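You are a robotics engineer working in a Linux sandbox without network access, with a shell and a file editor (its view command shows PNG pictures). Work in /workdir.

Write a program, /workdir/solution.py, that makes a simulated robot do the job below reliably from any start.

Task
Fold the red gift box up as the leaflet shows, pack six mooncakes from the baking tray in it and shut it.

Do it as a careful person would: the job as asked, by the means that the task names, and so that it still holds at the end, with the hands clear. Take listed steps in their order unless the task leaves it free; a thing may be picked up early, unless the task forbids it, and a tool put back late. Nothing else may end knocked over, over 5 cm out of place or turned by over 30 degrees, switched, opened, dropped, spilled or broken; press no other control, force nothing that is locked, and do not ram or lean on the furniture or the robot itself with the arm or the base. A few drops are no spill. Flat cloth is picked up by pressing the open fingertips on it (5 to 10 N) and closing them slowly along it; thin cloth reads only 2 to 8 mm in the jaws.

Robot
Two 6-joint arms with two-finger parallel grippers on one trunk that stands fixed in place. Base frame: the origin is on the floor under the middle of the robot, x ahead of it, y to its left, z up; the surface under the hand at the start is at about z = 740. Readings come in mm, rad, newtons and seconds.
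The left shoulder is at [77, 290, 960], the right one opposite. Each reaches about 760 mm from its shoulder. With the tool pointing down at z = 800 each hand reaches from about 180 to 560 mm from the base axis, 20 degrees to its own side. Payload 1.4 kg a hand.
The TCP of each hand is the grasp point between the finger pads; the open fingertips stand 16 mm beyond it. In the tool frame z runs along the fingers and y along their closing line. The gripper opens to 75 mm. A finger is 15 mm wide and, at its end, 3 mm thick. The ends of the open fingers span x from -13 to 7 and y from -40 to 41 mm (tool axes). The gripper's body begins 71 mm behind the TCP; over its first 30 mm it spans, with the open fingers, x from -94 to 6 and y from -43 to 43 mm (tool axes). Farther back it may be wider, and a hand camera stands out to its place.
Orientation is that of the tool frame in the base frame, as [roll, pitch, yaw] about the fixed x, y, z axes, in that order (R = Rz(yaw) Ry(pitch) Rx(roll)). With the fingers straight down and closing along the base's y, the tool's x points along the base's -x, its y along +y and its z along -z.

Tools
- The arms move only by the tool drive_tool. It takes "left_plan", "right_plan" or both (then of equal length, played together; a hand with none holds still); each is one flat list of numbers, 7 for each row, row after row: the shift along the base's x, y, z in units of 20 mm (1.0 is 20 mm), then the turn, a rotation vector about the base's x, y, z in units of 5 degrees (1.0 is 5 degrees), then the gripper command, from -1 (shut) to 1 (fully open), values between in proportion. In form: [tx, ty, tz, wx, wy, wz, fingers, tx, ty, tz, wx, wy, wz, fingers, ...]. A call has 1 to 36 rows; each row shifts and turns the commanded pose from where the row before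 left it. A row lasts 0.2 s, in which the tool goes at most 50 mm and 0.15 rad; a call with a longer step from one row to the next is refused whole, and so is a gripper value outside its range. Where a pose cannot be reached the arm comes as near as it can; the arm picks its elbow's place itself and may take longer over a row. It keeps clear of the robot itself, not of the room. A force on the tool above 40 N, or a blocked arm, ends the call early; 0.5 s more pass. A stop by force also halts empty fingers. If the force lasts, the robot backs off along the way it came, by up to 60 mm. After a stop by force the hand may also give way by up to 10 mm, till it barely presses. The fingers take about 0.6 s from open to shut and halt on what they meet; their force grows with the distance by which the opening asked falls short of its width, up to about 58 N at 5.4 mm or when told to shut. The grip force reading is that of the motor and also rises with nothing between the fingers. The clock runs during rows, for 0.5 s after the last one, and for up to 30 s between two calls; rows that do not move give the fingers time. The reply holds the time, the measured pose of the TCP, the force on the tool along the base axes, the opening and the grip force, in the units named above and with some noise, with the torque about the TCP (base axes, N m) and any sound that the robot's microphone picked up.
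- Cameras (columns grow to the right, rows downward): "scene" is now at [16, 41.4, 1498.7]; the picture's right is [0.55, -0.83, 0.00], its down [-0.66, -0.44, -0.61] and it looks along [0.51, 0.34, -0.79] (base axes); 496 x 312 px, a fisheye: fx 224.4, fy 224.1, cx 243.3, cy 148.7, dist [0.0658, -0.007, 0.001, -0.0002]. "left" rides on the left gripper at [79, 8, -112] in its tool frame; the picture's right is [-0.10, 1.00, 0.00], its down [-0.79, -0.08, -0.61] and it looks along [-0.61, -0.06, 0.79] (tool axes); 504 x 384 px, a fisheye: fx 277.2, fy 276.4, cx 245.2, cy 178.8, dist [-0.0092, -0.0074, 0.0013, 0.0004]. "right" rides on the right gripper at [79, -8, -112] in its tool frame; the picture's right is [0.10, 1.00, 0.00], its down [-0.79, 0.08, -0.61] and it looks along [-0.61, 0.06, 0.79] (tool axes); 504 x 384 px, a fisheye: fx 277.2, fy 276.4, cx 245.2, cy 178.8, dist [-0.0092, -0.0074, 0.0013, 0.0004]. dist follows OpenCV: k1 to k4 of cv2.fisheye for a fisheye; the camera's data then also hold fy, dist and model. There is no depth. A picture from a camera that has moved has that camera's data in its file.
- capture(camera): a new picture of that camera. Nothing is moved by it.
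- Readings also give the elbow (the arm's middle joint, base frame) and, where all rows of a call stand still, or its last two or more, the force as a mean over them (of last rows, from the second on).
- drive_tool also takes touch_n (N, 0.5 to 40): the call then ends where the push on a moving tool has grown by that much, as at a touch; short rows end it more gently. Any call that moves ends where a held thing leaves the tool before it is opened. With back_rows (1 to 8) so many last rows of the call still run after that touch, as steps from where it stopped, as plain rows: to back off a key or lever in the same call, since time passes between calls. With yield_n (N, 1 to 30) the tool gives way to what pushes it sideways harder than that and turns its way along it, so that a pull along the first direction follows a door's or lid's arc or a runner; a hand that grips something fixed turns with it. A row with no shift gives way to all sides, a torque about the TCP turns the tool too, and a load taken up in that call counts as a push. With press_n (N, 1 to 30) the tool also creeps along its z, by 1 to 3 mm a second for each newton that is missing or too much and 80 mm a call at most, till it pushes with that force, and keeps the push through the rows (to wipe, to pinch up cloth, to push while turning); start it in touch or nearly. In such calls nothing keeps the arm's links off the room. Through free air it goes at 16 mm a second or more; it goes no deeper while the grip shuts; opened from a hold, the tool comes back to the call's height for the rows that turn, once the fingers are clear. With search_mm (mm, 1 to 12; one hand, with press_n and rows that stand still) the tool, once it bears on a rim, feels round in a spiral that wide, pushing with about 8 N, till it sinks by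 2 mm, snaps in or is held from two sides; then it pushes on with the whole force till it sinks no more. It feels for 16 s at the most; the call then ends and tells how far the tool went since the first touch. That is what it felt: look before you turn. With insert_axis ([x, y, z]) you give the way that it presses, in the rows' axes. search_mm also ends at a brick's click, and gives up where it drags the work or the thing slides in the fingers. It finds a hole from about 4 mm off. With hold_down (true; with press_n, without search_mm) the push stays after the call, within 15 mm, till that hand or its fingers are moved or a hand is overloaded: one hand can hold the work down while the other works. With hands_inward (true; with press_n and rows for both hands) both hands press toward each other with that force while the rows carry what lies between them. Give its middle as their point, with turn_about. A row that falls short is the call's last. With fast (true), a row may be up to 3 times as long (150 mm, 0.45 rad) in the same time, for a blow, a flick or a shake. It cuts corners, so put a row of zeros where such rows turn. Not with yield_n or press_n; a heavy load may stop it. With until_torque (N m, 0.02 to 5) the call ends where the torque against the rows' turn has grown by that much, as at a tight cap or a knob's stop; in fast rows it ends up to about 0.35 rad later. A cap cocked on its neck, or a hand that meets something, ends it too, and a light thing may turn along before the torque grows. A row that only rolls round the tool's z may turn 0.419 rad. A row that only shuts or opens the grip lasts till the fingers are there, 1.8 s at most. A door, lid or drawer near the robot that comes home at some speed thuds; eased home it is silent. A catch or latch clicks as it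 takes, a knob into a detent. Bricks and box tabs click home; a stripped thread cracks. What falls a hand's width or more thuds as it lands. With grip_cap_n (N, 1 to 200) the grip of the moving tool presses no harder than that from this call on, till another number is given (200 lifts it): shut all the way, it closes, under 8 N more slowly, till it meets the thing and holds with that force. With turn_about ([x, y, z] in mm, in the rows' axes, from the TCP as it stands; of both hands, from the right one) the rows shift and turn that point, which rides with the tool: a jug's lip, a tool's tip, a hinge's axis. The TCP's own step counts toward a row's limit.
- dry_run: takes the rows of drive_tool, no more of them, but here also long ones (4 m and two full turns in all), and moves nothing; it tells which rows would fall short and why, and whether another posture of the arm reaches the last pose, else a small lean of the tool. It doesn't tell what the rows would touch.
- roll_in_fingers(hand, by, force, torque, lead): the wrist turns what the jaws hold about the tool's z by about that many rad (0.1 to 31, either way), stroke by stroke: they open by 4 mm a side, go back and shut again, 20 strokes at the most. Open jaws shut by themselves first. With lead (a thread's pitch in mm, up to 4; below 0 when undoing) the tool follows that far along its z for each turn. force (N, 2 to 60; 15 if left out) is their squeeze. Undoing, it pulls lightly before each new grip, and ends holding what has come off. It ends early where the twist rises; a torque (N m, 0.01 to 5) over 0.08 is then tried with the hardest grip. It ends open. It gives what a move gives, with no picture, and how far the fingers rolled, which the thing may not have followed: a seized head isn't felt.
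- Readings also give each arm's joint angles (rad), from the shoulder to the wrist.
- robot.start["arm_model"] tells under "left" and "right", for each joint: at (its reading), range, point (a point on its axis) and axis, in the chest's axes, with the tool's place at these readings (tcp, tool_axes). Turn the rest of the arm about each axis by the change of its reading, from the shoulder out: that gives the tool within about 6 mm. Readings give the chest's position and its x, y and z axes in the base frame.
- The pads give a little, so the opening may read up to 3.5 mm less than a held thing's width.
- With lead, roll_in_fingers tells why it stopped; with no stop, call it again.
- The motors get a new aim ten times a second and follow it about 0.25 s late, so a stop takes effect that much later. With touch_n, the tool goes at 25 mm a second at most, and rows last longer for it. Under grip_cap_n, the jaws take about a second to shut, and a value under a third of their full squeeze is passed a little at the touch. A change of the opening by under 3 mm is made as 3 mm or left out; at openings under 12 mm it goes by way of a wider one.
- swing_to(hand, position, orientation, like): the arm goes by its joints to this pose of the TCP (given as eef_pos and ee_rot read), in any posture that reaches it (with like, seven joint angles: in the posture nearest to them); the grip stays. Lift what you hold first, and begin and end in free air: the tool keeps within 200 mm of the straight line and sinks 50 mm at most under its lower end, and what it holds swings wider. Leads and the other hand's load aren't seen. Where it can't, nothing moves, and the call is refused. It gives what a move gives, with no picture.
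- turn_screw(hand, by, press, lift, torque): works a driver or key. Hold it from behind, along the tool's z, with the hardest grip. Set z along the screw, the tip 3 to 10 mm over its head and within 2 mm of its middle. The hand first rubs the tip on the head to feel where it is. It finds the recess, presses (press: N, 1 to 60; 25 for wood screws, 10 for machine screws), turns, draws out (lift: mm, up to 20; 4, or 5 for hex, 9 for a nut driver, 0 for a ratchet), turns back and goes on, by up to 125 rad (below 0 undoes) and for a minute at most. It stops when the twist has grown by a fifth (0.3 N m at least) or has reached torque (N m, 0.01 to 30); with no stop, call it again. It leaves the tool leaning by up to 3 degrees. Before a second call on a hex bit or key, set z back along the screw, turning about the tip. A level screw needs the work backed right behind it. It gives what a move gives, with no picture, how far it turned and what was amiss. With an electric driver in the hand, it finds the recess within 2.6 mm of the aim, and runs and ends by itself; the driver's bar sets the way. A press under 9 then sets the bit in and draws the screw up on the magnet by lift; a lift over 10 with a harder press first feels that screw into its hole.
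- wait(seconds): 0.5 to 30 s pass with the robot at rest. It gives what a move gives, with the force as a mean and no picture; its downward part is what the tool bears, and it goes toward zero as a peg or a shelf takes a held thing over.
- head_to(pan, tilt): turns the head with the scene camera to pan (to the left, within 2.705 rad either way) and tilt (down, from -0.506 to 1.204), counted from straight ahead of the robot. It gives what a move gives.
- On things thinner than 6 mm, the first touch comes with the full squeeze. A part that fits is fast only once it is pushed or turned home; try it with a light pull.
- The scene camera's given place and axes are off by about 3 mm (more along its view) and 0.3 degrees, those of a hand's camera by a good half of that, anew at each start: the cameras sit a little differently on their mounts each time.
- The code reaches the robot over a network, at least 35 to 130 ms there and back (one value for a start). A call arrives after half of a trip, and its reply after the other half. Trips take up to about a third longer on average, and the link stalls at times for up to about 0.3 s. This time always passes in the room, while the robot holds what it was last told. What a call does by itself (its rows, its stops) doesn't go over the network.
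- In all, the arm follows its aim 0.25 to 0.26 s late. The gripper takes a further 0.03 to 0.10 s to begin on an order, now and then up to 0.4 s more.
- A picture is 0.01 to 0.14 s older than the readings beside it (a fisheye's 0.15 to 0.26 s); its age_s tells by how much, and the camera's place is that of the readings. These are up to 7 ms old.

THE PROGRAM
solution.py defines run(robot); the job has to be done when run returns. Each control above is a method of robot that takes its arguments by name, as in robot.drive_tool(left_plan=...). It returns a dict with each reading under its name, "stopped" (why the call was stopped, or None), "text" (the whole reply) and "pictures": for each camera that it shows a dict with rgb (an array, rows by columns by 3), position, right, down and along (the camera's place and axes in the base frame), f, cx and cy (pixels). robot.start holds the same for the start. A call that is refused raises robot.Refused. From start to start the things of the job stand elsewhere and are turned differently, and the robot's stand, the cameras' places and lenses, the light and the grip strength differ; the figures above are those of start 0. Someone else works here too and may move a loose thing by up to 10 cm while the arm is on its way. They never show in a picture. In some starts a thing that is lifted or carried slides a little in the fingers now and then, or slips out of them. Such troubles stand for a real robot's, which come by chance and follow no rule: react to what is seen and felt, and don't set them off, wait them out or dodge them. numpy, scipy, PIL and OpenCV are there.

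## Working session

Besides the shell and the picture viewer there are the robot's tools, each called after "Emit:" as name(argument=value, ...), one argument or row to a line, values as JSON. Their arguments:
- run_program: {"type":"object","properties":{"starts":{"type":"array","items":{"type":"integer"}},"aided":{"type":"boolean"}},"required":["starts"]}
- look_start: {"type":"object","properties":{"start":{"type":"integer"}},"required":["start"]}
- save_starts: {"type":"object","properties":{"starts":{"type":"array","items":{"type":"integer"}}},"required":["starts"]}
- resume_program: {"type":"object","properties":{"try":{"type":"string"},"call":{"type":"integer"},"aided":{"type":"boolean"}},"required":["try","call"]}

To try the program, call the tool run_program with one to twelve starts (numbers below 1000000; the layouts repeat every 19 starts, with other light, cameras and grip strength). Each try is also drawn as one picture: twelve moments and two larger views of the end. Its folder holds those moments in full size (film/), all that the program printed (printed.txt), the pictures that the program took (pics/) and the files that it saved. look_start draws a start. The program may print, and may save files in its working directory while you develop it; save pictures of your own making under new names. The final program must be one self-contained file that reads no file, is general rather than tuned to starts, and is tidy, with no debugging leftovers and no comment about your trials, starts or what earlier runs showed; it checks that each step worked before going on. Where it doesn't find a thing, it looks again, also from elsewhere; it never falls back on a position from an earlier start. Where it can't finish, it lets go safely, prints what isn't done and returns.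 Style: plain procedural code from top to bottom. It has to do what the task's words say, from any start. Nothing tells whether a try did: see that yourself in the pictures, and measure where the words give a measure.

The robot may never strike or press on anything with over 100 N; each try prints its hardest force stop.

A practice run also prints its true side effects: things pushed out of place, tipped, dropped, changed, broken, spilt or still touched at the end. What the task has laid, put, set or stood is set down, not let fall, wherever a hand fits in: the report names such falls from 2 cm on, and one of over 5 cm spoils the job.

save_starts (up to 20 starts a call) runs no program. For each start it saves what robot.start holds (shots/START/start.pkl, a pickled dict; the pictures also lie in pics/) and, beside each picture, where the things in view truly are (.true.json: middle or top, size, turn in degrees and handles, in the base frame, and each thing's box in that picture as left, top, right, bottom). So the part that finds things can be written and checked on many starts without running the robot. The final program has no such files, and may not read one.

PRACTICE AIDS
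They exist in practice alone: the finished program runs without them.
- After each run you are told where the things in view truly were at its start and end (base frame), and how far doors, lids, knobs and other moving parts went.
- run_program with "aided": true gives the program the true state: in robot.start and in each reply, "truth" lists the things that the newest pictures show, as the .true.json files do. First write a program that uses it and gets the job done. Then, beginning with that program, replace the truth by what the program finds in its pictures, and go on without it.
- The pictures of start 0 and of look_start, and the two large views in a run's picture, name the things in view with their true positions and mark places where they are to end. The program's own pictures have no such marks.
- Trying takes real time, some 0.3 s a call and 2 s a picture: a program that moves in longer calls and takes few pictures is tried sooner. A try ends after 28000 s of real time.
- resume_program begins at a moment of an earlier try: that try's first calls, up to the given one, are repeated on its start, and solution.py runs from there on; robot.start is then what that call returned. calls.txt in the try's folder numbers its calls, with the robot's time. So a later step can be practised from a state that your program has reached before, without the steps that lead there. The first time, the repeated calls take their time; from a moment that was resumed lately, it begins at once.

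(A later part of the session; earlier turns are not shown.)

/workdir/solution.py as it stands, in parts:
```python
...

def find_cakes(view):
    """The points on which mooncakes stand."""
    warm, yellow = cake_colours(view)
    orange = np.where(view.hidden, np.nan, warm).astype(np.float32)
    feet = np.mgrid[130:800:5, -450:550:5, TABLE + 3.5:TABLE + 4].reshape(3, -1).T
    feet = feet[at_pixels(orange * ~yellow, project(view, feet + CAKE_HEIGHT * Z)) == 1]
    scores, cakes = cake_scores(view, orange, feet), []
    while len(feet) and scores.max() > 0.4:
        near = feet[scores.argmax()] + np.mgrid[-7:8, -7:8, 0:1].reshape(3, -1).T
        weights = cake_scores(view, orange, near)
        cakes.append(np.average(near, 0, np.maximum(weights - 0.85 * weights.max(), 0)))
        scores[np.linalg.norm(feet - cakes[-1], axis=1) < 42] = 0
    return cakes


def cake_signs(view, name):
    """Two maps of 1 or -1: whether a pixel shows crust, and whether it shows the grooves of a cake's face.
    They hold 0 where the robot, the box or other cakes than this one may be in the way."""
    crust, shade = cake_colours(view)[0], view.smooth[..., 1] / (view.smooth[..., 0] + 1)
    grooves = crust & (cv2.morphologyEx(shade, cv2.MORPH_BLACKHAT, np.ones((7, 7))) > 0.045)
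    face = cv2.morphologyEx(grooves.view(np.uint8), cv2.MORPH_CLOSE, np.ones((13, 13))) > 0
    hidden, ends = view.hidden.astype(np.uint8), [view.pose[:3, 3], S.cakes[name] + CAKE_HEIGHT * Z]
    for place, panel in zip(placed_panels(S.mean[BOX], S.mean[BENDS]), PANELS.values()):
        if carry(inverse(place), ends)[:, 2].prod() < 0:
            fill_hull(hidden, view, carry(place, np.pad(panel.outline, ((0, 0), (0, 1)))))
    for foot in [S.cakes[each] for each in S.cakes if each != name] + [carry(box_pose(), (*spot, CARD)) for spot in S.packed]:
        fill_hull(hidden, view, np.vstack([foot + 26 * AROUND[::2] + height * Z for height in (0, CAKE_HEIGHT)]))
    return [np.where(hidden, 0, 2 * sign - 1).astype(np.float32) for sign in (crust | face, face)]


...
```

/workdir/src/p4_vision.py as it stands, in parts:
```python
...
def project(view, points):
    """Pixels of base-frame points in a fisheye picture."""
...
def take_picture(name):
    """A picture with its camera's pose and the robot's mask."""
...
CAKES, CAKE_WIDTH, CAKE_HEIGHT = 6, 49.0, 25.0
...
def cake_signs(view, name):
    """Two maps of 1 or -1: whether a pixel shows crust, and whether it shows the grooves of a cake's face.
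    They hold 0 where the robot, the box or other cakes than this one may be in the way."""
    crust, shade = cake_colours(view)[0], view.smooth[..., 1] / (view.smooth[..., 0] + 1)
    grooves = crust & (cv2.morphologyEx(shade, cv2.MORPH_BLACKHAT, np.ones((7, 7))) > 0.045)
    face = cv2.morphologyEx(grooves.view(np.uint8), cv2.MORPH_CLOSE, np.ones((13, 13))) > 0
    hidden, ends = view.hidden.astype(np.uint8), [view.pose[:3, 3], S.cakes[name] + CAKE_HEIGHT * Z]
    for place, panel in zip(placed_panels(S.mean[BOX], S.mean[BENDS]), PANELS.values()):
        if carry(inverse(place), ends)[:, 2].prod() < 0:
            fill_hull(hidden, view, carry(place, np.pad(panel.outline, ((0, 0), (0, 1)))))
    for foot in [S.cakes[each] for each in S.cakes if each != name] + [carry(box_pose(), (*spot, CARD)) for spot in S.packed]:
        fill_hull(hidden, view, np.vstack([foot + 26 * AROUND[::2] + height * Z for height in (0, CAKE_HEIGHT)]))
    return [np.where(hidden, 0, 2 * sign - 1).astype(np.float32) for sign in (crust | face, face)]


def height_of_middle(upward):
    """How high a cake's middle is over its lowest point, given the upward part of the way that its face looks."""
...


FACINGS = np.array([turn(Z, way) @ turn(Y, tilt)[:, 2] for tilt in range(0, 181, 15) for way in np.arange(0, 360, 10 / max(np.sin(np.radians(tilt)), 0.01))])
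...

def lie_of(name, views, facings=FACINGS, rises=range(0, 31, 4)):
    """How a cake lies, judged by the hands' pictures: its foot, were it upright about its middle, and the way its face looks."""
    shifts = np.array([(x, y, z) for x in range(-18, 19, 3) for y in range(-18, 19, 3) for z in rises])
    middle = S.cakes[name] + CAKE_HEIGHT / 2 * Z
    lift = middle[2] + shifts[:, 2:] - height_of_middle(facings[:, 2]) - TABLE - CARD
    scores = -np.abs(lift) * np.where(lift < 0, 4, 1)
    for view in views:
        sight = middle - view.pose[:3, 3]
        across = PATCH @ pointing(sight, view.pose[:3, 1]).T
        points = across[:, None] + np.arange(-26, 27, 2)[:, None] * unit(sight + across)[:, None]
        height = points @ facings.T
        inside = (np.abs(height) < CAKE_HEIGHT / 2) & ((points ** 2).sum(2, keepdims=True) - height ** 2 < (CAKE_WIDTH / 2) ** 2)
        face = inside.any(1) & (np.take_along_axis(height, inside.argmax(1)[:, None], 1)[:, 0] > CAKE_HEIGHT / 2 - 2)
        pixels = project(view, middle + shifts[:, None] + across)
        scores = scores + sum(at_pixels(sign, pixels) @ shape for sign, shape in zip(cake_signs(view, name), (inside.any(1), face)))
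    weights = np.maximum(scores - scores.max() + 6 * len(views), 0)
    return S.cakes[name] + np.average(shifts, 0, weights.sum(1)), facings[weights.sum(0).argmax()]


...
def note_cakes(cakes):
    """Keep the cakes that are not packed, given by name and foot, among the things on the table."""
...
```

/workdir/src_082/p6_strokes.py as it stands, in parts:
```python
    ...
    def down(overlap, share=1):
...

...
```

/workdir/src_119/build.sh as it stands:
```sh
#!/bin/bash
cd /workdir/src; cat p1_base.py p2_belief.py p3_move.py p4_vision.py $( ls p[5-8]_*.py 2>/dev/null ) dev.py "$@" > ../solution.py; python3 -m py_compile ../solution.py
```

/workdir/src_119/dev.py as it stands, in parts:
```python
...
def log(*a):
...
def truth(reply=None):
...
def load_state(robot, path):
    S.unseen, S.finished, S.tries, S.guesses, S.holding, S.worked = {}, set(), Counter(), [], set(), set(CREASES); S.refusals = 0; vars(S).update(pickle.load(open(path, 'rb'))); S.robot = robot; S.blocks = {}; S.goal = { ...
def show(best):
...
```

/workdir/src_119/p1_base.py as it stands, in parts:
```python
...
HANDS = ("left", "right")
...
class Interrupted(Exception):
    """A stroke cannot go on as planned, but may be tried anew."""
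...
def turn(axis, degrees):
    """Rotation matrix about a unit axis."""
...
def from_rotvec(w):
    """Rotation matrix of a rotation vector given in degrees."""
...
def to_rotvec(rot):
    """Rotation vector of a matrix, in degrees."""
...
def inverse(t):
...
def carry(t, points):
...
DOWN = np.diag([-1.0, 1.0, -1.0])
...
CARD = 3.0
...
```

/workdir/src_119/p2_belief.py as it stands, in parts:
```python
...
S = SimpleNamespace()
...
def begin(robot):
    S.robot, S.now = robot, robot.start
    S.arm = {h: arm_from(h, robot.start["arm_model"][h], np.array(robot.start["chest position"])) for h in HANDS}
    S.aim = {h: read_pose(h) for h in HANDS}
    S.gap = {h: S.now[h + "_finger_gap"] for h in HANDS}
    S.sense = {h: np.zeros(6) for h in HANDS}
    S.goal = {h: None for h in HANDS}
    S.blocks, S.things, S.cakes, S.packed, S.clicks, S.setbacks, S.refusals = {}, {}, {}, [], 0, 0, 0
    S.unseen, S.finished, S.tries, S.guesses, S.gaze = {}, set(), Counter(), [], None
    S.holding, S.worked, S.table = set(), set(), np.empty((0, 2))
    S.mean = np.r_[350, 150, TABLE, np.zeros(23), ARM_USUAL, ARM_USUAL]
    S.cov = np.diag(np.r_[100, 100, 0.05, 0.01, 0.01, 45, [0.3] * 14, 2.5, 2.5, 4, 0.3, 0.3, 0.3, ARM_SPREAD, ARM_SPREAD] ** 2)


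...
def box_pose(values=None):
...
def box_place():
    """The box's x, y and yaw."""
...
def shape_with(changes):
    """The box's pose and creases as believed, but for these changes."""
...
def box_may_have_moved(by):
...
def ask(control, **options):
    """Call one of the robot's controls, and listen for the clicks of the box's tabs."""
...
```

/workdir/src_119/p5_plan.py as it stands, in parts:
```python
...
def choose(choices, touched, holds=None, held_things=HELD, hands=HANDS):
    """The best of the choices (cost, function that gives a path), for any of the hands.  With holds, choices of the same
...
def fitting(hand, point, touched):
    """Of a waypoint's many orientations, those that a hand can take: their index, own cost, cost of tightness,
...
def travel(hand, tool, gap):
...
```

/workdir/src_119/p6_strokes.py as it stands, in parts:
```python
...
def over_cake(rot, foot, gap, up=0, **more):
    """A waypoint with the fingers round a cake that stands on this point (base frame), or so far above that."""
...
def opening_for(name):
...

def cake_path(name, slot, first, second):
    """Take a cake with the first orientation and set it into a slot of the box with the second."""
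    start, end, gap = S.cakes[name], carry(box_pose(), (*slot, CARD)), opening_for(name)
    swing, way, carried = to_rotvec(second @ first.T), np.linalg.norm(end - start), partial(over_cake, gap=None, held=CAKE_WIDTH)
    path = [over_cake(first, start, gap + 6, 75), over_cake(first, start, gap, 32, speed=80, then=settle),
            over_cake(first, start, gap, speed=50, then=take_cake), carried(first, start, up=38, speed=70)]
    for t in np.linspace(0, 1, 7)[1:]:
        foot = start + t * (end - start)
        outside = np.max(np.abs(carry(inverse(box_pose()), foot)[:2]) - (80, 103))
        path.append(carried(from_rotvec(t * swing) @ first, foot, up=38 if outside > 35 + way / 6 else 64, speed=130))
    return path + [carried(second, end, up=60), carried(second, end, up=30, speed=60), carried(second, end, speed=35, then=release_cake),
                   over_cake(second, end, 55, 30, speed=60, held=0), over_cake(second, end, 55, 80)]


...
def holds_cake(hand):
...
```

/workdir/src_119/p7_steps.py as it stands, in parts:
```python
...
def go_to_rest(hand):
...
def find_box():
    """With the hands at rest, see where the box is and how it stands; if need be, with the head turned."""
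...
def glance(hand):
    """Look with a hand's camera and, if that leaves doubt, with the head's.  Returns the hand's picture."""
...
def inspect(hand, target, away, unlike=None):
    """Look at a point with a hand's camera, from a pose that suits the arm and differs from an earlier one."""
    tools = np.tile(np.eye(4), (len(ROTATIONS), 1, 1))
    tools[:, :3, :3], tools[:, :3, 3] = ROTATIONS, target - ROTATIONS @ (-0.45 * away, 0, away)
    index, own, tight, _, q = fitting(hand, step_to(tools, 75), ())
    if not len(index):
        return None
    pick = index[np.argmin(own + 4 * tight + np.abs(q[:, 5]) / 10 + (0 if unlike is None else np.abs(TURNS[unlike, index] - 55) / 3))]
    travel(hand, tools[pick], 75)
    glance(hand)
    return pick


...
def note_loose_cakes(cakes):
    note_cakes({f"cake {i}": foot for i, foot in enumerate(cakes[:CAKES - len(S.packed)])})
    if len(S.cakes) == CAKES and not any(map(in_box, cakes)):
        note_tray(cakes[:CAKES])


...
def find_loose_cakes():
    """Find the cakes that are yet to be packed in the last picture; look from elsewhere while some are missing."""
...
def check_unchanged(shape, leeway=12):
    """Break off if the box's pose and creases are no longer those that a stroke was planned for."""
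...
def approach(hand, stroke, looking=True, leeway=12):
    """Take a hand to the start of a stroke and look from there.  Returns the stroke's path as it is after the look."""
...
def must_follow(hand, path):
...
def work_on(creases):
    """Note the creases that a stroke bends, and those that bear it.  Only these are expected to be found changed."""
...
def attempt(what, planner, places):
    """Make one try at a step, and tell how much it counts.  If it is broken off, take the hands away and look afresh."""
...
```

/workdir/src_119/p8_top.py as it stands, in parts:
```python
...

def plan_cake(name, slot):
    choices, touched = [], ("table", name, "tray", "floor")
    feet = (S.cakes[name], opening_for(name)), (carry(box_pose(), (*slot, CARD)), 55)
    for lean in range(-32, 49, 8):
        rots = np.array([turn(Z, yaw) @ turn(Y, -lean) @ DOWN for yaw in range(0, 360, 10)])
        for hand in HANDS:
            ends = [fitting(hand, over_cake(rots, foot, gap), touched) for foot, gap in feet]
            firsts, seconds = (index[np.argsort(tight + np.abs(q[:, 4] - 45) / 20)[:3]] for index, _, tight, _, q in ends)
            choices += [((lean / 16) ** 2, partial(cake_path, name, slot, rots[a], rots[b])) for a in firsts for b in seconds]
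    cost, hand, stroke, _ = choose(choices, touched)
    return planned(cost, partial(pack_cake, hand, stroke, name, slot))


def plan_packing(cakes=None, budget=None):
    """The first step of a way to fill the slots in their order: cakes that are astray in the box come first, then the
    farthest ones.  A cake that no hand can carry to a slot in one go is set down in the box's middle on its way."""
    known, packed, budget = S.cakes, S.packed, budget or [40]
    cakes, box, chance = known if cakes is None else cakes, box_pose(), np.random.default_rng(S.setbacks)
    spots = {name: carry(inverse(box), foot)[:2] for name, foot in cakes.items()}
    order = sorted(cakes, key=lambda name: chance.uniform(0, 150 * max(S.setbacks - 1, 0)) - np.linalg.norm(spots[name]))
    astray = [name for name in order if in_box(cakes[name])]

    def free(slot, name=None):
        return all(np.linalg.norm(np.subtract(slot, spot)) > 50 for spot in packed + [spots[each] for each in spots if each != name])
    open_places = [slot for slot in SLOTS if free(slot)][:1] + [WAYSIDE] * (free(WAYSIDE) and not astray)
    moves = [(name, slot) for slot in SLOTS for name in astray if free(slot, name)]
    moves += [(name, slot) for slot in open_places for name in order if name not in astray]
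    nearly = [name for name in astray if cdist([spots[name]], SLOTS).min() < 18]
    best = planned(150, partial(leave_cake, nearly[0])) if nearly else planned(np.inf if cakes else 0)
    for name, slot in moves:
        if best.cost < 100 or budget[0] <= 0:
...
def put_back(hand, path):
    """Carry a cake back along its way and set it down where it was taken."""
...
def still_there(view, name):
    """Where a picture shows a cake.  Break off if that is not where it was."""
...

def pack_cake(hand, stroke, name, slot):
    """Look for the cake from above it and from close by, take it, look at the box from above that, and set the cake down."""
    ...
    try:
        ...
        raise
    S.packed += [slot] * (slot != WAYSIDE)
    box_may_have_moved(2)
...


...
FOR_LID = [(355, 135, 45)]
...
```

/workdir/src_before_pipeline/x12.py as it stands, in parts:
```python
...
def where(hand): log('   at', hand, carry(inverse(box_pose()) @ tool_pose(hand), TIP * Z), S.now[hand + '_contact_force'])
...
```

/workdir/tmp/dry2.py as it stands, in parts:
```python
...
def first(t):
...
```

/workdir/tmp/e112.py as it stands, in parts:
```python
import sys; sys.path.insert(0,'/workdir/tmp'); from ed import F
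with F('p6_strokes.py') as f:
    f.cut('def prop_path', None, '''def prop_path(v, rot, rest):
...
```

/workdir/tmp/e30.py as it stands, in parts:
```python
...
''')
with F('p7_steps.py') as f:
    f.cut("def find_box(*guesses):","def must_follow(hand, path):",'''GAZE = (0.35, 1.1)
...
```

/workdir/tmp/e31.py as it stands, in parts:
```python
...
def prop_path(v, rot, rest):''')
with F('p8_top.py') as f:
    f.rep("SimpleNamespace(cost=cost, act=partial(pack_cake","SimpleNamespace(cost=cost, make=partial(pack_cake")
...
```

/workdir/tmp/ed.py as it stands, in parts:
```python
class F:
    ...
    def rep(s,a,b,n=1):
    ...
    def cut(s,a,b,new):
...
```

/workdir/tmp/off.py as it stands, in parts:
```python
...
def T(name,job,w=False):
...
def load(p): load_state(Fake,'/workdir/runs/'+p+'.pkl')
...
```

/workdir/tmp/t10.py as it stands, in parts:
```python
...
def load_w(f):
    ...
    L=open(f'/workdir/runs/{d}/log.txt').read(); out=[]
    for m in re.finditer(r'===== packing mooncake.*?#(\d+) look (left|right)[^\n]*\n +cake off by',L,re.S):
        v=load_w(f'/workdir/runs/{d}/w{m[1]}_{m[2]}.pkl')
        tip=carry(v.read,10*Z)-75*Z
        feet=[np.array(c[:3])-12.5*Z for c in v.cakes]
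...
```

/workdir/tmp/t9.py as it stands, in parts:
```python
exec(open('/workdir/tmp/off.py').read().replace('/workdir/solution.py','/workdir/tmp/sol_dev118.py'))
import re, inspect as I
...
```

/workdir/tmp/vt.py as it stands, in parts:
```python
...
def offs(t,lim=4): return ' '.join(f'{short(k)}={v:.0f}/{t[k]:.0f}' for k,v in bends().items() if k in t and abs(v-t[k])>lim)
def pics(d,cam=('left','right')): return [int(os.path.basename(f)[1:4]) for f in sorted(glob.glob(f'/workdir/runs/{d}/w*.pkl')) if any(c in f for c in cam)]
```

```bash
cd /workdir; grep -A7 "===== packing mooncake [23]" runs/117_start108/log.txt | cut -c1-170; grep -c "cake off" runs/115_start100/log.txt runs/117_start108/log.txt; ls runs/115_start100 | head -5
```

```text
===== packing mooncake 2
#487 t=1127 r tip [ -35.  -338.2   91.9] e [-1.8 -4.1  2.5] [] F [-3.8  0.6 -0.5] gap 74.4 0.1  | box=[362 133 741  42   0] rs=89 rfe=90 rbe=85 
#488 look right n=95 ok=0.98 chi=2 mis=27 box [356.2 132.5  42.2] err [-5.8 -0.5  0.2]  |  rs=89 rfe=90 rbe=85
   cake off by [-0.9  2.1  0. ]
#490 t=1129 r tip [ -31.5 -333.3   48.8] e [ 0.7 -1.3  2.4] [] F [-0.1 -0.4  1.4] gap 65.4 0.0  | box=[362 133 741  42   0] rs=89 rfe=90 rbe=85 
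#491 t=1130 r tip [ -32.4 -331.4   44.1] e [-0.1  0.6 -2.2] [] F [-1.9  0.6  0.9] gap 65.4 0.1  | box=[362 133 741  42   0] rs=89 rfe=90 rbe=85 
   cake off by [-0.  -0.3  0. ]
#493 t=1132 r tip [ -30.9 -333.    16.3] e [ 1.4 -1.   2. ] [] F [ 3.6 -0.6  1.5] gap 65.4 0.2  | box=[362 133 741  42   0] rs=89 rfe=90 rbe=85 
--
===== packing mooncake 3
#504 t=1164 r tip [-120.8 -262.    91.3] e [ 1.1 -0.9  2.9] [] F [-3.3  0.8  0.7] gap 72.0 0.0  | box=[362 133 741  42   0] rfe=90 rs=89 rbe=85 
#505 look right n=214 ok=0.95 chi=4 mis=-1150 box [356.1 132.3  42.1] err [-5.9 -0.7  0.1] OFF top=90/82 inner=89/98 |  rfe=90 rs=89 rbe=85
   cake off by [-2.1  1.9 -0. ]
#507 t=1166 r tip [-122.3 -258.8   46.9] e [ 0.3 -0.9  1.3] [] F [-0.5  0.2  0.9] gap 66.0 0.1  | box=[362 133 741  42   0] rfe=90 rs=89 rbe=85 
   cake off by [ 0.6 -0.4  0. ]
#509 t=1167 r tip [-122.  -257.9   15.1] e [ 0.5 -0.   1.6] [] F [-0.7  0.5  2.5] gap 66.0 0.1  | box=[362 133 741  42   0] rfe=90 rs=89 rbe=85 
#510 t=1169 r tip [-123.1 -256.9   13.1] e [-0.5  1.  -0.4] [] F [ 0.2 -0.6  1.2] gap 54.0 0.1  | box=[362 133 741  42   0] rfe=90 rs=89 rbe=85 
runs/115_start100/log.txt:0
runs/117_start108/log.txt:12
calls.txt
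film
film.png
log.txt
pics
```

```bash
cd /workdir; python3 - <<'EOF'
s=open('tmp/t10.py').read()
s=s.replace(r"""r'===== packing mooncake.*?#(\d+) look (left|right)[^\n]*\n +cake off by',L,re.S)""",r"""r'===== packing mooncake \d\n(?:#[^\n]*tip[^\n]*\n)*#(\d+) (?:look|t=)',L)""")
open('tmp/t10.py','w').write(s)
EOF
cat > tmp/t11.py <<'EOF'
__name__='x'; exec(open('/workdir/tmp/t10.py').read())
tiles=[]
for d in sys.argv[1:]:
    L=open(f'/workdir/runs/{d}/log.txt').read(); out=[]
    for m in re.finditer(r'===== packing mooncake \d\n',L):
        c0=int(re.search(r'#(\d+) ',L[m.end():])[1])
        f=min((f for f in glob.glob(f'/workdir/runs/{d}/w*t.pkl') if int(f.split('/w')[-1].split('_')[0])>=c0),key=lambda f:int(f.split('/w')[-1].split('_')[0]))
        v=load_w(f)
        off=np.r_[(box_place()[:2]-v.truth['box'][:2]) if 'box' in v.truth else (0,0),0]
        tip=carry(v.read,10*Z)
        feet=[np.array(c[:3])-12.5*Z+off for c in v.cakes]
        k=min(range(len(feet)),key=lambda i:np.linalg.norm(feet[i][:2]-tip[:2]))
        rng=np.random.default_rng(0)
        S.packed=[]; S.cakes={str(i):np.r_[f[:2]+rng.normal(0,2,2),743.5] for i,f in enumerate(feet)}
        t=time.time(); foot,n=lie_of(str(k),[v],rises=(0,6,12))
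        tilt=np.degrees(np.arccos(n[2]))
        out.append(f"{tilt:.0f}/{np.linalg.norm((foot-feet[k])[:2]):.0f}"+f'(z{feet[k][2]:.0f})'*int(feet[k][2]>746))
        if tilt>20 or len(out)==1:
            a,b=cake_signs(v,str(k)); p=project(v,feet[k]+12*Z)
            tiles.append(np.vstack([cv2.getRectSubPix(x,(150,150),tuple(map(float,p))) for x in (v.rgb[...,::-1].copy(),np.uint8(np.dstack([a,a,b])*127+127))]))
    print(d,*out,flush=True)
tiles=tiles[:20]; tiles+=[0*tiles[0]]*(20-len(tiles))
cv2.imwrite('/workdir/tmp/a.png',np.vstack([np.hstack(tiles[:10]),np.hstack(tiles[10:])]))
EOF
export OMP_NUM_THREADS=1; python3 tmp/t11.py $(cd runs; ls -d 117_*)
```

```text
117_start107 15/5 15/2 15/6 0/2 15/6 15/4
117_start108 0/5 15/3 15/3 15/3 15/1 15/1
117_start109 0/3 15/3 15/2 15/2 15/5 15/3
117_start110 15/1 15/3 15/3 0/4 15/3 0/2 0/4 15/3 30/4
117_start111 0/0 15/1 15/5 15/3 15/2 15/0
117_start112 15/2 15/6 15/6 15/4 15/4 15/2
117_start113 15/8 0/3 15/5 15/5 15/3 15/4
117_start115 15/5 15/6 15/9 15/7 15/4 15/4
117_start121 15/3 15/3 15/2 15/2 0/3 15/1
117_start122 15/2 15/6 15/2 15/2 15/2 15/2
117_start123 15/4 15/5 15/5 15/5 15/5 15/4
117_start124 15/1 15/4 15/6 15/8 15/2 15/3 15/1
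```

View /workdir/tmp/a.png

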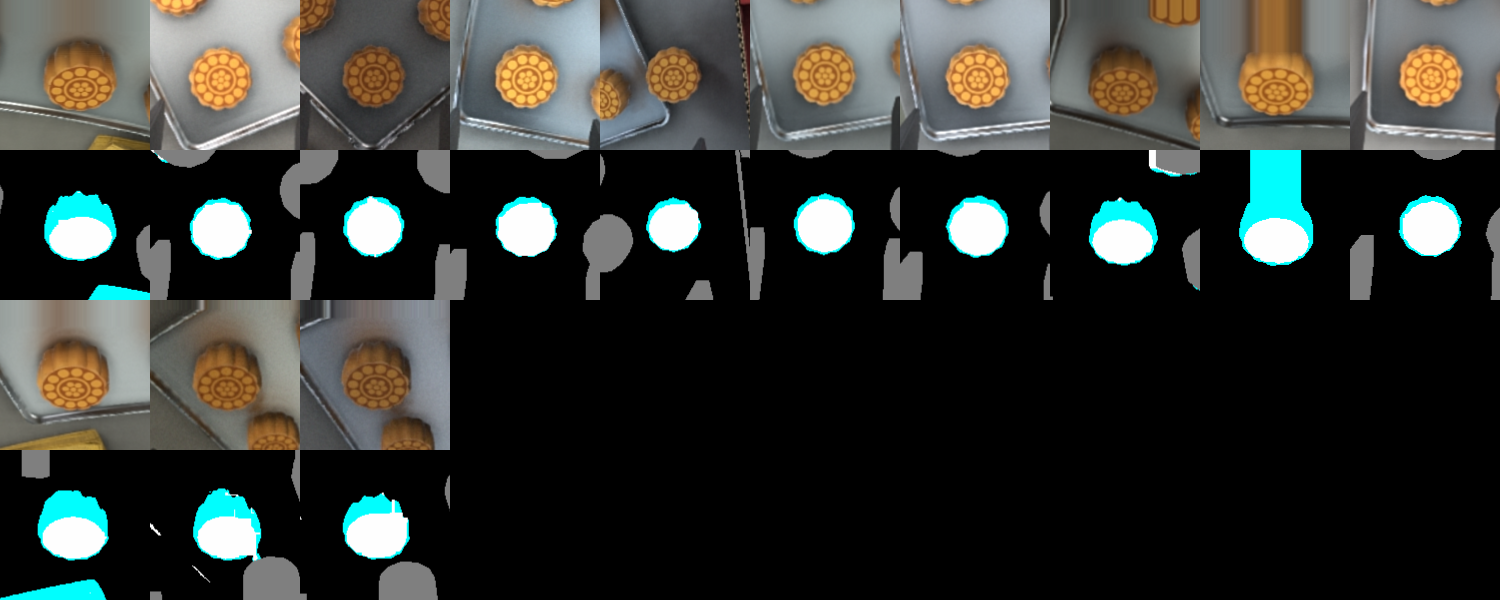

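```bash
cd /workdir/src; python3 - <<'EOF'
import sys; sys.path.insert(0,'/workdir/tmp')
from ed import F
with F('p4_vision.py') as f:
    f.rep("def lie_of(name, views, facings=FACINGS, rises=range(0, 31, 4)):","def lie_of(name, views, facings=FACINGS, rises=range(0, 40, 3)):")
    f.rep("    scores = -np.abs(lift) * np.where(lift < 0, 4, 1)\n","    scores = -10 * np.minimum(np.abs(lift), np.abs(lift - CAKE_HEIGHT) + 5)\n")
    f.rep('''    """How a cake lies, judged by the hands' pictures: its foot, were it upright about its middle, and the way its face looks."""
''','''    """How a cake lies, on the ground or on other cakes, by the hands' pictures: where its foot would be if it were turned
    upright about its middle, and the way that its patterned face looks."""
''')
    f.rep("> 0.045)","> 0.055)")
with F('p6_strokes.py') as f:
    f.cut("def cake_path(name, slot, first, second):","    return path + [carried(second, end, up=60)",'''def cake_path(name, slot, first, second, rise=0):
    """Take a cake with the first orientation and set it down on a spot of the box's frame with the second."""
    start, end, gap = S.cakes[name], carry(box_pose(), (*slot, CARD + rise)), opening_for(name)
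    swing, way, carried = to_rotvec(second @ first.T), np.linalg.norm(end - start), partial(over_cake, gap=None, held=CAKE_WIDTH)
    path = [over_cake(first, start, gap + 6, 75), over_cake(first, start, gap, 32, speed=80, then=settle),
            over_cake(first, start, gap, speed=50, then=take_cake)]
    for t in np.linspace(0, 1, 7):
        foot = start + t * (end - start)
        outside = np.max(np.abs(carry(inverse(box_pose()), foot)[:2]) - (80, 103))
        path.append(carried(from_rotvec(t * swing) @ first, foot, up=38 if outside > 35 + way / 6 * (t > 0) else 64, speed=130 if t else 70))
''')
with F('p7_steps.py') as f:
    f.rep('''    travel(hand, tools[pick], 75)
    glance(hand)
''','''    travel(hand, tools[pick], 75)
    S.view = glance(hand)
''')
    f.rep('''    if len(S.cakes) == CAKES and not any(map(in_box, cakes)):
''','''    if len(S.cakes) == CAKES and not any(map(in_box, cakes)) and not S.mishap:
''')
with F('p8_top.py') as f:
    f.rep('''def plan_cake(name, slot):
    choices, touched = [], ("table", name, "tray", "floor")
    feet = (S.cakes[name], opening_for(name)), (carry(box_pose(), (*slot, CARD)), 55)
    for lean in range(-32, 49, 8):
        rots = np.array([turn(Z, yaw) @ turn(Y, -lean) @ DOWN for yaw in range(0, 360, 10)])
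''','''def cake_grips(leans):
    """Orientations in which the fingers close along a level line."""
    return np.array([turn(Z, yaw) @ turn(Y, -lean) @ DOWN for lean in leans for yaw in range(0, 360, 10)])


def plan_cake(name, slot):
    choices, touched = [], ("table", name, "tray", "floor")
    feet = (S.cakes[name], opening_for(name)), (carry(box_pose(), (*slot, CARD)), 55)
    for lean in range(-32, 49, 8):
        rots = cake_grips([lean])
''')
    f.rep('''    """The first step of a way to fill the slots in their order: cakes that are astray in the box come first, then the
    farthest ones.  A cake that no hand can carry to a slot in one go is set down in the box's middle on its way."""''',
'''    """The first step of a way to fill the slots in their order: cakes that are astray in the box come first, then the
    farthest that need not pass over others.  One that no hand can carry to a slot in one go halts in the box's middle."""''')
    f.rep('''    open_places = [slot''','''
    def passes_over_others(slot, name):
        way = np.linspace(spots[name], slot, 20)
        return S.setbacks < 2 and any(cdist([spots[each]], way).min() < 50 for each in spots if each != name)
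    open_places = [slot''')
    f.rep("for name in order if name not in astray]","for name in sorted(order, key=partial(passes_over_others, slot)) if name not in astray]")
    f.cut("def pack_cake(hand, stroke, name, slot):","    S.packed += [slot]",'''def plan_turn(name, facing):
    """Turn a fallen cake as near to upright as a hand can, and set it down on a free place of the tray.  From under
    50 degrees it drops flat by itself; one that lies face down gets as far as its rim."""
    choices, touched, rots = [], ("table", name, "tray", "floor"), cake_grips(range(-54, 55, 6))
    places = carry(inverse(S.things["tray"][0]), [(u, v, -2.5) for u in (-80, 0, 80) for v in (-40, 0, 40)])
    places = [place for place in places if all(np.linalg.norm(place - foot) > 68 for each, foot in S.cakes.items() if each != name)]
    for hand in HANDS:
        firsts, _, tight, _, q = fitting(hand, over_cake(rots, S.cakes[name], opening_for(name)), touched)
        askew = (np.degrees(rots[firsts, :, 1] @ facing) / 3) ** 2
        for place in places if np.any(askew < 25) else ():
            seconds, _, tight_there, _, q_there = fitting(hand, over_cake(rots, place + 10 * Z, 55), touched)
            upward = np.clip(facing @ rots[firsts] @ rots[seconds, 2].T, -1, 1)
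            tilt = np.degrees(np.arccos(upward))
            costs = tilt / 3 + 30 * (tilt > 50) + 30 * (tilt > 108) + askew[:, None] + cdist(q, q_there) / 20
            for a, b in zip(*np.unravel_index(np.argsort(costs + tight[:, None] + tight_there, None)[:24:3], costs.shape)):
                spot, rise = carry(inverse(box_pose()), place)[:2], height_of_middle(upward[a, b]) - CAKE_HEIGHT / 2 + 2
                choices += [(costs[a, b], partial(cake_path, name, spot, rots[firsts[a]], rots[seconds[b]], rise))] * int(askew[a] < 25)
    return choose(choices, touched)


def stands_well(view, name):
    """Whether a hand's picture shows a cake upright, and it is clear of the others."""
    others = [foot for each, foot in S.cakes.items() if each != name] + [carry(box_pose(), (*spot, CARD)) for spot in S.packed]
    return lie_of(name, [view], rises=(0, 6, 12))[1][2] > 0.8 and all(np.linalg.norm(foot - S.cakes[name]) > 42 for foot in others)


def right_cake(hand, name):
    """Look at a fallen cake from several sides, and turn it toward upright."""
    views = [S.view]
    go_to_rest(hand)
    find_box()
    still_there(S.view, name)
    for each in HANDS:
        pick = None
        for _ in range(2):
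            pick = inspect(each, S.cakes[name] + CAKE_HEIGHT / 2 * Z, 60, pick)
            views += [S.view] * (pick is not None)
        go_to_rest(each)
    foot, facing = lie_of(name, views)
    log('   lies', foot, facing, [v.call for v in views], [np.round(c) for c in views[-1].cakes if np.linalg.norm(c[:2] - foot[:2]) < 25])  #D
    note_cakes({**S.cakes, name: foot})
    _, hand, stroke, _ = plan_turn(name, facing)
    if not hand:
        raise Interrupted("no hand can turn the fallen cake")
    log('   turn', hand, stroke.args[2][:, 2], stroke.args[3][:, 2], stroke.args[3] @ stroke.args[2].T @ facing)  #D
    approach(hand, stroke)
    S.cakes[name] = lie_of(name, [S.view], facing[None], [0])[0]
    log('   again', S.cakes[name])  #D
    must_follow(hand, stroke())
    go_to_rest(hand)
    find_box()
    find_loose_cakes()


def pack_cake(hand, stroke, name, slot):
    """Look for the cake from above it and from close by, take it, look at the box from above that, and set the cake down.
    Once a grip has gone wrong, a cake may have fallen over; it is righted first."""
    work_on(())
    approach(hand, stroke)
    if S.mishap and not stands_well(S.view, name):
        if S.setbacks < 7:
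            return right_cake(hand, name)
        print("A mooncake that has fallen over could not be righted.")
    S.cakes[name], shape = still_there(S.view, name), shape_with({})
    path = stroke()
    must_follow(hand, path[:2])
    if S.setbacks < 3:
        still_there(take_picture(hand), name)
    try:
        must_follow(hand, path[2:-5])
        box_may_have_moved(2)
        glance(hand)
        check_unchanged(shape)
        must_follow(hand, stroke()[-5:])
    except Interrupted:
        S.mishap = True
        if holds_cake(hand):
            put_back(hand, path)
        raise
''')
import glob
for p in glob.glob('p*.py'):
    s=open(p).read()
    if 'S.holding, S.worked, S.table = set(), set(), np.empty((0, 2))' in s:
        open(p,'w').write(s.replace('S.holding, S.worked, S.table = set(), set(), np.empty((0, 2))','S.holding, S.worked, S.table, S.mishap = set(), set(), np.empty((0, 2)), False'))
s=open('dev.py').read(); open('dev.py','w').write(s.replace('S.refusals = 0; vars','S.refusals = 0; S.mishap = False; vars'))
EOF
sed -n '/^def cake_path/,/^def take_cake/p' p6_strokes.py; ./build.sh; cat > /workdir/tmp/t12.py <<'EOF'
exec(open('/workdir/tmp/off.py').read())
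import re
for d in sys.argv[1:]:
    L=open(f'/workdir/runs/{d}/log.txt').read()
    m=re.search(r'DONE making room for the cakes call (\d+)',L)
    load(f'{d}/state_{m[1]}'); S.setbacks=0; base=dict(S.cakes); out=[]; rng=np.random.default_rng(1); t=time.time()
    names=sorted(base,key=lambda n:np.linalg.norm(base[n]-box_pose()[:3,3]))
    for name,place in ((names[0],None),(names[-1],None),(names[0],(20,-20)),(names[0],(0,-150))):
        o=[]
        for tilt in (90,90,90,180):
            n=turn(Z,rng.uniform(0,360))@turn(Y,tilt)[:,2]
            foot=(base[name] if place is None else carry(box_pose(),(*place,3)))+(height_of_middle(n[2])-12.5)*Z
            note_cakes({**base,name:foot})
            c,h,st,_=plan_turn(name,n)
            o.append('X' if not h else f"{h[0]}{np.degrees(np.arccos((st.args[3]@st.args[2].T@n)[2])):.0f}")
        out.append(' '.join(o))
    print(d[4:],' | '.join(out),f'{(time.time()-t)/16:.1f}s',flush=True)
EOF
cd /workdir; export OMP_NUM_THREADS=1; (timeout 200 python3 tmp/t12.py 117_start110 117_start108 117_start107 117_start111 > tmp/o1.txt 2>&1 &); timeout 200 python3 tmp/t12.py 115_start103 115_start104 115_start96 115_start99; sleep 5; cat tmp/o1.txt
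```

```text
def cake_path(name, slot, first, second, rise=0):
    """Take a cake with the first orientation and set it down on a spot of the box's frame with the second."""
    start, end, gap = S.cakes[name], carry(box_pose(), (*slot, CARD + rise)), opening_for(name)
    swing, way, carried = to_rotvec(second @ first.T), np.linalg.norm(end - start), partial(over_cake, gap=None, held=CAKE_WIDTH)
    path = [over_cake(first, start, gap + 6, 75), over_cake(first, start, gap, 32, speed=80, then=settle),
            over_cake(first, start, gap, speed=50, then=take_cake)]
    for t in np.linspace(0, 1, 7):
        foot = start + t * (end - start)
        outside = np.max(np.abs(carry(inverse(box_pose()), foot)[:2]) - (80, 103))
        path.append(carried(from_rotvec(t * swing) @ first, foot, up=38 if outside > 35 + way / 6 * (t > 0) else 64, speed=130 if t else 70))
    return path + [carried(second, end, up=60), carried(second, end, up=30, speed=60), carried(second, end, speed=35, then=release_cake),
                   over_cake(second, end, 55, 30, speed=60, held=0), over_cake(second, end, 55, 80)]


def take_cake(hand):
start103 X X X X | l84 r18 l90 r108 | X X X X | X X X X 0.1s
start104 r4 r72 r66 r90 | r14 r6 X r90 | r6 l30 l30 r90 | r48 r13 r48 r102 0.1s
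start96 l6 l42 l24 l90 | X l90 X r162 | l18 l30 l30 l96 | l12 r13 l18 r102 0.1s
start99 l36 r18 l24 r90 | r2 r6 r24 r90 | r12 l30 r18 r90 | l36 r7 l42 r102 0.2s
start110 l4 r48 r48 l96 | r6 r2 r30 r90 | l18 l30 l30 l90 | l30 r13 l36 r108 0.2s
start108 l24 r42 l24 l102 | r6 r6 r24 r90 | r12 l30 l30 r108 | l24 r24 l30 r102 0.2s
start107 l18 l48 l42 l90 | X l90 X l180 | l12 l30 l30 l96 | l24 r13 l30 r108 0.1s
start111 l13 l72 r66 r156 | r2 r2 l84 r90 | l12 l30 l30 l90 | X r13 l36 r108 0.1s
```

```bash
cd /workdir; cat > tmp/t13.py <<'EOF'
exec(open('/workdir/tmp/off.py').read())
import re
for d in sys.argv[1:]:
    L=open(f'/workdir/runs/{d}/log.txt').read()
    m=re.search(r'DONE making room for the cakes call (\d+)',L)
    load(f'{d}/state_{m[1]}')
    print(d[4:],np.round(carry(S.things['tray'][0],list(S.cakes.values()))[:,:2]).astype(int).tolist(), inverse(S.things['tray'][0])[:3,3])
EOF
OMP_NUM_THREADS=1 python3 tmp/t13.py 115_start103 115_start104 115_start96 117_start107 117_start111 115_start95 115_start100 115_start105
cat > tmp/exp.py <<'EOF'
def cakes_true():
    r = ask('capture', camera='scene')
    return [(*np.round(t['centre']).astype(int).tolist(), t['tilt']) for t in r['truth'] if t['name'] == 'mooncake' and t['tilt'] > 3]
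def topple(name, facing):
    _, hand, stroke, _ = plan_turn(name, np.array(facing, float))
    approach(hand, stroke); S.cakes[name] = still_there(S.view, name); must_follow(hand, stroke())
    go_to_rest(hand); find_box(); find_loose_cakes()
S.setbacks = 0
name = min(S.cakes, key=lambda n: np.linalg.norm(S.cakes[n] - (490, -47, 743)))
topple(name, -Z)
print('toppled', cakes_true(), np.round(list(S.cakes.values()))[:, :2].tolist())
S.mishap = True
for k in range(3):
    S.setbacks = min(k, 1)
    attempt('cake', plan_packing, FOR_LID)
    print(k, len(S.packed), cakes_true())
EOF
```

```text
start103 [[-12, -32], [85, 30], [67, -49], [-90, -12], [3, 46], [-53, 17]] [509.1 -71.  746. ]
start104 [[1, -41], [80, 41], [-80, -42], [81, -40], [0, 41], [-81, 41]] [ 584.1 -133.5  746. ]
start96 [[-77, -49], [3, -44], [-86, 46], [84, -37], [79, 45], [-2, 38]] [533.2 -26.7 746. ]
start107 [[-83, 40], [-80, -41], [0, -41], [83, -40], [0, 40], [80, 42]] [572.2  52.6 746. ]
start111 [[-81, 39], [2, -39], [-78, -41], [-2, 40], [79, 39], [81, -37]] [510.7 -96.4 746. ]
start95 [[-81, -40], [81, 40], [-80, 41], [0, 40], [-1, -40], [81, -41]] [ 406.5 -131.9  746. ]
start100 [[-78, 39], [-81, -39], [80, 40], [-1, -39], [-1, 40], [81, -41]] [ 445.  -152.8  746. ]
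start105 [[-83, -39], [80, -42], [82, 40], [-1, -40], [0, 41], [-78, 41]] [599.8 -78.6 746. ]
```

Emit:
resume_program(
  try="117_start110",
  call=488,
  aided=true,
)

```text
start 110: the program ran to its end; ended at 1326 s after 68 calls; force stops 0; side effects: none; picture: runs/122_start110/film.png
truly, at the start (base frame, mm): red gift box middle [295.0, 119.0, 741.0], turned -39.0 degrees; mooncake middle [490.0, -47.0, 756.0], turned 32.0 degrees; red gift box inside top [296.0, 120.0, 743.0], turned -39.0 degrees; mooncake middle [508.0, -225.0, 756.0], turned 117.0 degrees; mooncake middle [423.0, -89.0, 756.0], turned 49.0 degrees; mooncake middle [465.0, -157.0, 756.0], turned 83.0 degrees; mooncake middle [576.0, -182.0, 756.0], turned 100.0 degrees; mooncake middle [533.0, -114.0, 756.0], turned 66.0 degrees; red gift box back wall middle [359.0, 197.0, 741.0], turned to -0.0 degrees (shut 90.0, open 0.0); red gift box front wall middle [231.0, 40.0, 741.0], turned to -0.0 degrees (shut 90.0, open 0.0); red gift box right side middle [393.0, 39.0, 741.0], turned to 0.0 degrees (shut 90.0, open 0.0); red gift box left side middle [197.0, 198.0, 741.0], turned to 0.0 degrees (shut 90.0, open 0.0); red gift box wall top middle [214.0, 18.0, 741.0], turned to -0.0 degrees (shut 90.0, open 0.0); red gift box right back ear middle [456.0, 117.0, 741.0], turned to 0.0 degrees (shut 90.0, open 0.0); red gift box left back ear middle [261.0, 276.0, 741.0], turned to 0.0 degrees (shut 90.0, open 0.0); red gift box right front ear middle [328.0, -40.0, 741.0], turned to -0.0 degrees (shut 90.0, open 0.0)
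truly, at the end (base frame, mm): red gift box middle [344.0, 103.0, 741.0], turned -37.0 degrees; mooncake middle [490.0, -50.0, 768.0], turned 174.0 degrees; red gift box inside top [345.0, 104.0, 743.0], turned -37.0 degrees; mooncake middle [508.0, -225.0, 756.0], turned 117.0 degrees; mooncake middle [423.0, -90.0, 756.0], turned 49.0 degrees; mooncake middle [465.0, -157.0, 756.0], turned 83.0 degrees; mooncake middle [576.0, -182.0, 756.0], turned 100.0 degrees; mooncake middle [533.0, -115.0, 756.0], turned 66.0 degrees; red gift box left lid wing middle [370.0, 296.0, 824.0], turned to 97.3 degrees (shut 90.0, open 0.0); red gift box lid flap middle [485.0, 293.0, 865.0], turned to 60.4 degrees (shut 90.0, open 0.0); red gift box lid middle [450.0, 246.0, 807.0], turned to -0.6 degrees (shut 90.0, open 0.0); gift box leaflet middle [346.0, 661.0, 873.0], turned -42.0 degrees; red gift box left back ear middle [329.0, 206.0, 766.0], turned to 87.8 degrees (shut 90.0, open 0.0); red gift box left side middle [262.0, 163.0, 766.0], turned to 90.2 degrees (shut 90.0, open 0.0); red gift box back wall middle [402.0, 181.0, 755.0], turned to 33.0 degrees (shut 90.0, open 0.0); baking tray middle [499.0, -136.0, 746.0], turned -148.0 degrees
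truly, parts that move: red gift box back wall turns from 90 (shut) to 0 (open) degrees: -0 at the start, -0 to 33 on the way, 33 at the end; red gift box front wall turns from 90 (shut) to 0 (open) degrees: -0 at the start, -0 to 89.5 on the way, 89.5 at the end; red gift box right side turns from 90 (shut) to 0 (open) degrees: 0 at the start, 0 to 90.1 on the way, 90.1 at the end; red gift box left side turns from 90 (shut) to 0 (open) degrees: 0 at the start, 0 to 90.2 on the way, 90.2 at the end; red gift box wall top turns from 90 (shut) to 0 (open) degrees: -0 at the start, -0 to 81.2 on the way, 81.2 at the end; red gift box right back ear turns from 90 (shut) to 0 (open) degrees: 0 at the start, 0 to 86.2 on the way, 86.2 at the end; red gift box left back ear turns from 90 (shut) to 0 (open) degrees: 0 at the start, 0 to 87.8 on the way, 87.8 at the end; red gift box right front ear turns from 90 (shut) to 0 (open) degrees: -0 at the start, -0 to -0 on the way, -0 at the end
toppled [(490, -50, 768, 93)] [[460.0, -161.0], [416.0, -92.0], [526.0, -116.0], [501.0, -226.0], [568.0, -182.0], [490.0, -42.0]]
Broken off while cake: the cake has moved.
0 0 [(490, -50, 768, 93)]
Broken off while cake: the cake has moved.
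1 0 [(490, -50, 768, 93)]
Broken off while cake: the cake has moved.
2 0 [(490, -50, 768, 93)]
```

```bash
cd /workdir; grep -v " tip " runs/122_start110/log.txt | cut -c1-150 | tail -32; cat tmp/exp.py | tail -8; sed -n '/^def right_cake/,/^def pack_cake/p' src/p8_top.py | head -12
```

```text
#490 look left n=163 ok=1.00 chi=8 mis=-1225 box [335.4 102.   53.8] err [-8.6 -1.   0.8] OFF top=90/81 inner=89/98 |  rs=90 rbe=86 rw=98
   cake off by [ 3.6  1.2 -0. ]
#506 look scene n=334 ok=0.98 chi=0 mis=3755 box [335.2 102.   53.8] err [-8.8 -1.   0.8]  | 
===== cake
#516 look right n=88 ok=0.93 chi=2 mis=-455 box [335.3 101.9  53.8] err [-8.7 -1.1  0.8] OFF top=90/81 inner=89/98 |  rs=90 rbe=86 rw=98
RECALL right [2.9 0.9 2.7]
#519 look scene n=348 ok=0.93 chi=0 mis=3754 box [335.2 101.8  53.8] err [-8.8 -1.2  0.8]  |  rw=98
   cake off by [ 35.8 -73.5   0. ]
TROUBLE the cake has moved
#520 look scene n=347 ok=0.95 chi=0 mis=3767 box [334.9 101.8  53.7] err [-9.1 -1.2  0.7]  | 
===== cake
#530 look right n=80 ok=0.93 chi=3 mis=-378 box [335.2 101.6  53.8] err [-8.8 -1.4  0.8] OFF top=90/81 inner=89/98 |  rs=90 rbe=86
#533 look scene n=350 ok=0.93 chi=0 mis=3622 box [335.2 101.6  53.8] err [-8.8 -1.4  0.8]  | 
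   cake off by [ 35.  -71.9   0. ]
TROUBLE the cake has moved
#534 look scene n=350 ok=0.92 chi=0 mis=3675 box [334.9 101.6  53.7] err [-9.1 -1.4  0.7]  | 
===== cake
#544 look right n=80 ok=0.93 chi=1 mis=-435 box [335.  101.7  53.7] err [-9.  -1.3  0.7] OFF top=90/81 inner=89/98 |  rs=90 rbe=86
#547 look scene n=352 ok=0.94 chi=0 mis=3648 box [335.1 101.7  53.7] err [-8.9 -1.3  0.7]  | 
   cake off by [ 36.7 -71.8   0. ]
TROUBLE the cake has moved
#548 look scene n=353 ok=0.94 chi=0 mis=3661 box [335.1 101.5  53.8] err [-8.9 -1.5  0.8]  | 
FINISHED
name = min(S.cakes, key=lambda n: np.linalg.norm(S.cakes[n] - (490, -47, 743)))
topple(name, -Z)
print('toppled', cakes_true(), np.round(list(S.cakes.values()))[:, :2].tolist())
S.mishap = True
for k in range(3):
    S.setbacks = min(k, 1)
    attempt('cake', plan_packing, FOR_LID)
    print(k, len(S.packed), cakes_true())
def right_cake(hand, name):
    """Look at a fallen cake from several sides, and turn it toward upright."""
    views = [S.view]
    go_to_rest(hand)
    find_box()
    still_there(S.view, name)
    for each in HANDS:
        pick = None
        for _ in range(2):
            pick = inspect(each, S.cakes[name] + CAKE_HEIGHT / 2 * Z, 60, pick)
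            views += [S.view] * (pick is not None)
        go_to_rest(each)
```

```bash
cd /workdir; cat > tmp/t14.py <<'EOF'
__name__='x'; exec(open('/workdir/tmp/t10.py').read())
src=open('/workdir/solution.py').read(); body=src[src.index('def find_cakes'):src.index('def cake_signs')]
exec(body.replace('> 0.4','> 0.05').replace("cakes.append(np.average(near, 0, np.maximum(weights - 0.85 * weights.max(), 0)))","cakes.append(np.average(near, 0, np.maximum(weights - 0.85 * weights.max(), 0)+1e-9)); SC.append(scores.max())"))
d=sys.argv[1]
for f in sorted(glob.glob(f'/workdir/runs/{d}/w*.pkl'))[int(sys.argv[2]):int(sys.argv[3])]:
    v=load_w(f); SC=[]; c=find_cakes(v)
    o=[]
    for foot,s in zip(c,SC):
        k=min(v.cakes,key=lambda t:np.linalg.norm(np.subtract(t[:2],foot[:2])),default=(0,0,0,0)); e=np.linalg.norm(np.subtract(k[:2],foot[:2]))
        o.append(f'{s:.2f}'+('F' if e>35 else f'T{k[3]}/{e:.0f}' if len(k)>3 and k[3]>20 else ''))
    print(f.split('/')[-1][:-4],*o)
EOF
OMP_NUM_THREADS=1 python3 tmp/t14.py 122_start110 0 12;  OMP_NUM_THREADS=1 python3 tmp/t14.py 115_start103 1 8; cat runs/115_start103/log.txt | grep -c "look scene"; sed -n '/^def note_loose_cakes/,/^def confirm/p' src/p7_steps.py | head -8
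```

```text
w490_left 0.85 0.75 0.67 0.19F 0.06F
w506_scene 0.57 0.50 0.49 0.47 0.46 0.10T93/7
w508_scene 0.55 0.51 0.51 0.47 0.47 0.15T93/11
w510_scene 0.55 0.53 0.51 0.50 0.46 0.11T93/10
w511_left
w512_right 0.77 0.72T93/8 0.38 0.28
w516_right 0.74 0.49T93/7 0.05
w519_scene 0.54 0.50 0.49 0.48 0.48 0.11T93/5
w520_scene 0.53 0.51 0.50 0.47 0.46 0.14T93/5
w522_scene 0.53 0.52 0.51 0.50 0.47 0.10T93/9
w524_scene 0.53 0.52 0.51 0.49 0.46 0.09T93/9
w525_left
w004_scene 0.78 0.73 0.73 0.69 0.62 0.56
w005_left 0.54 0.27 0.11F
w007_left 0.16F
w009_left 0.71 0.09 0.07F
w012_right 0.26
w014_right 0.51 0.50 0.32 0.18F 0.09 0.09F
w016_scene 0.80 0.67 0.67 0.62 0.61 0.60
48
def note_loose_cakes(cakes):
    note_cakes({f"cake {i}": foot for i, foot in enumerate(cakes[:CAKES - len(S.packed)])})
    if len(S.cakes) == CAKES and not any(map(in_box, cakes)) and not S.mishap:
        note_tray(cakes[:CAKES])


def views_from_elsewhere():
    for pan, tilt in ((-0.1, 1.0), (0.5, 0.8)):
```

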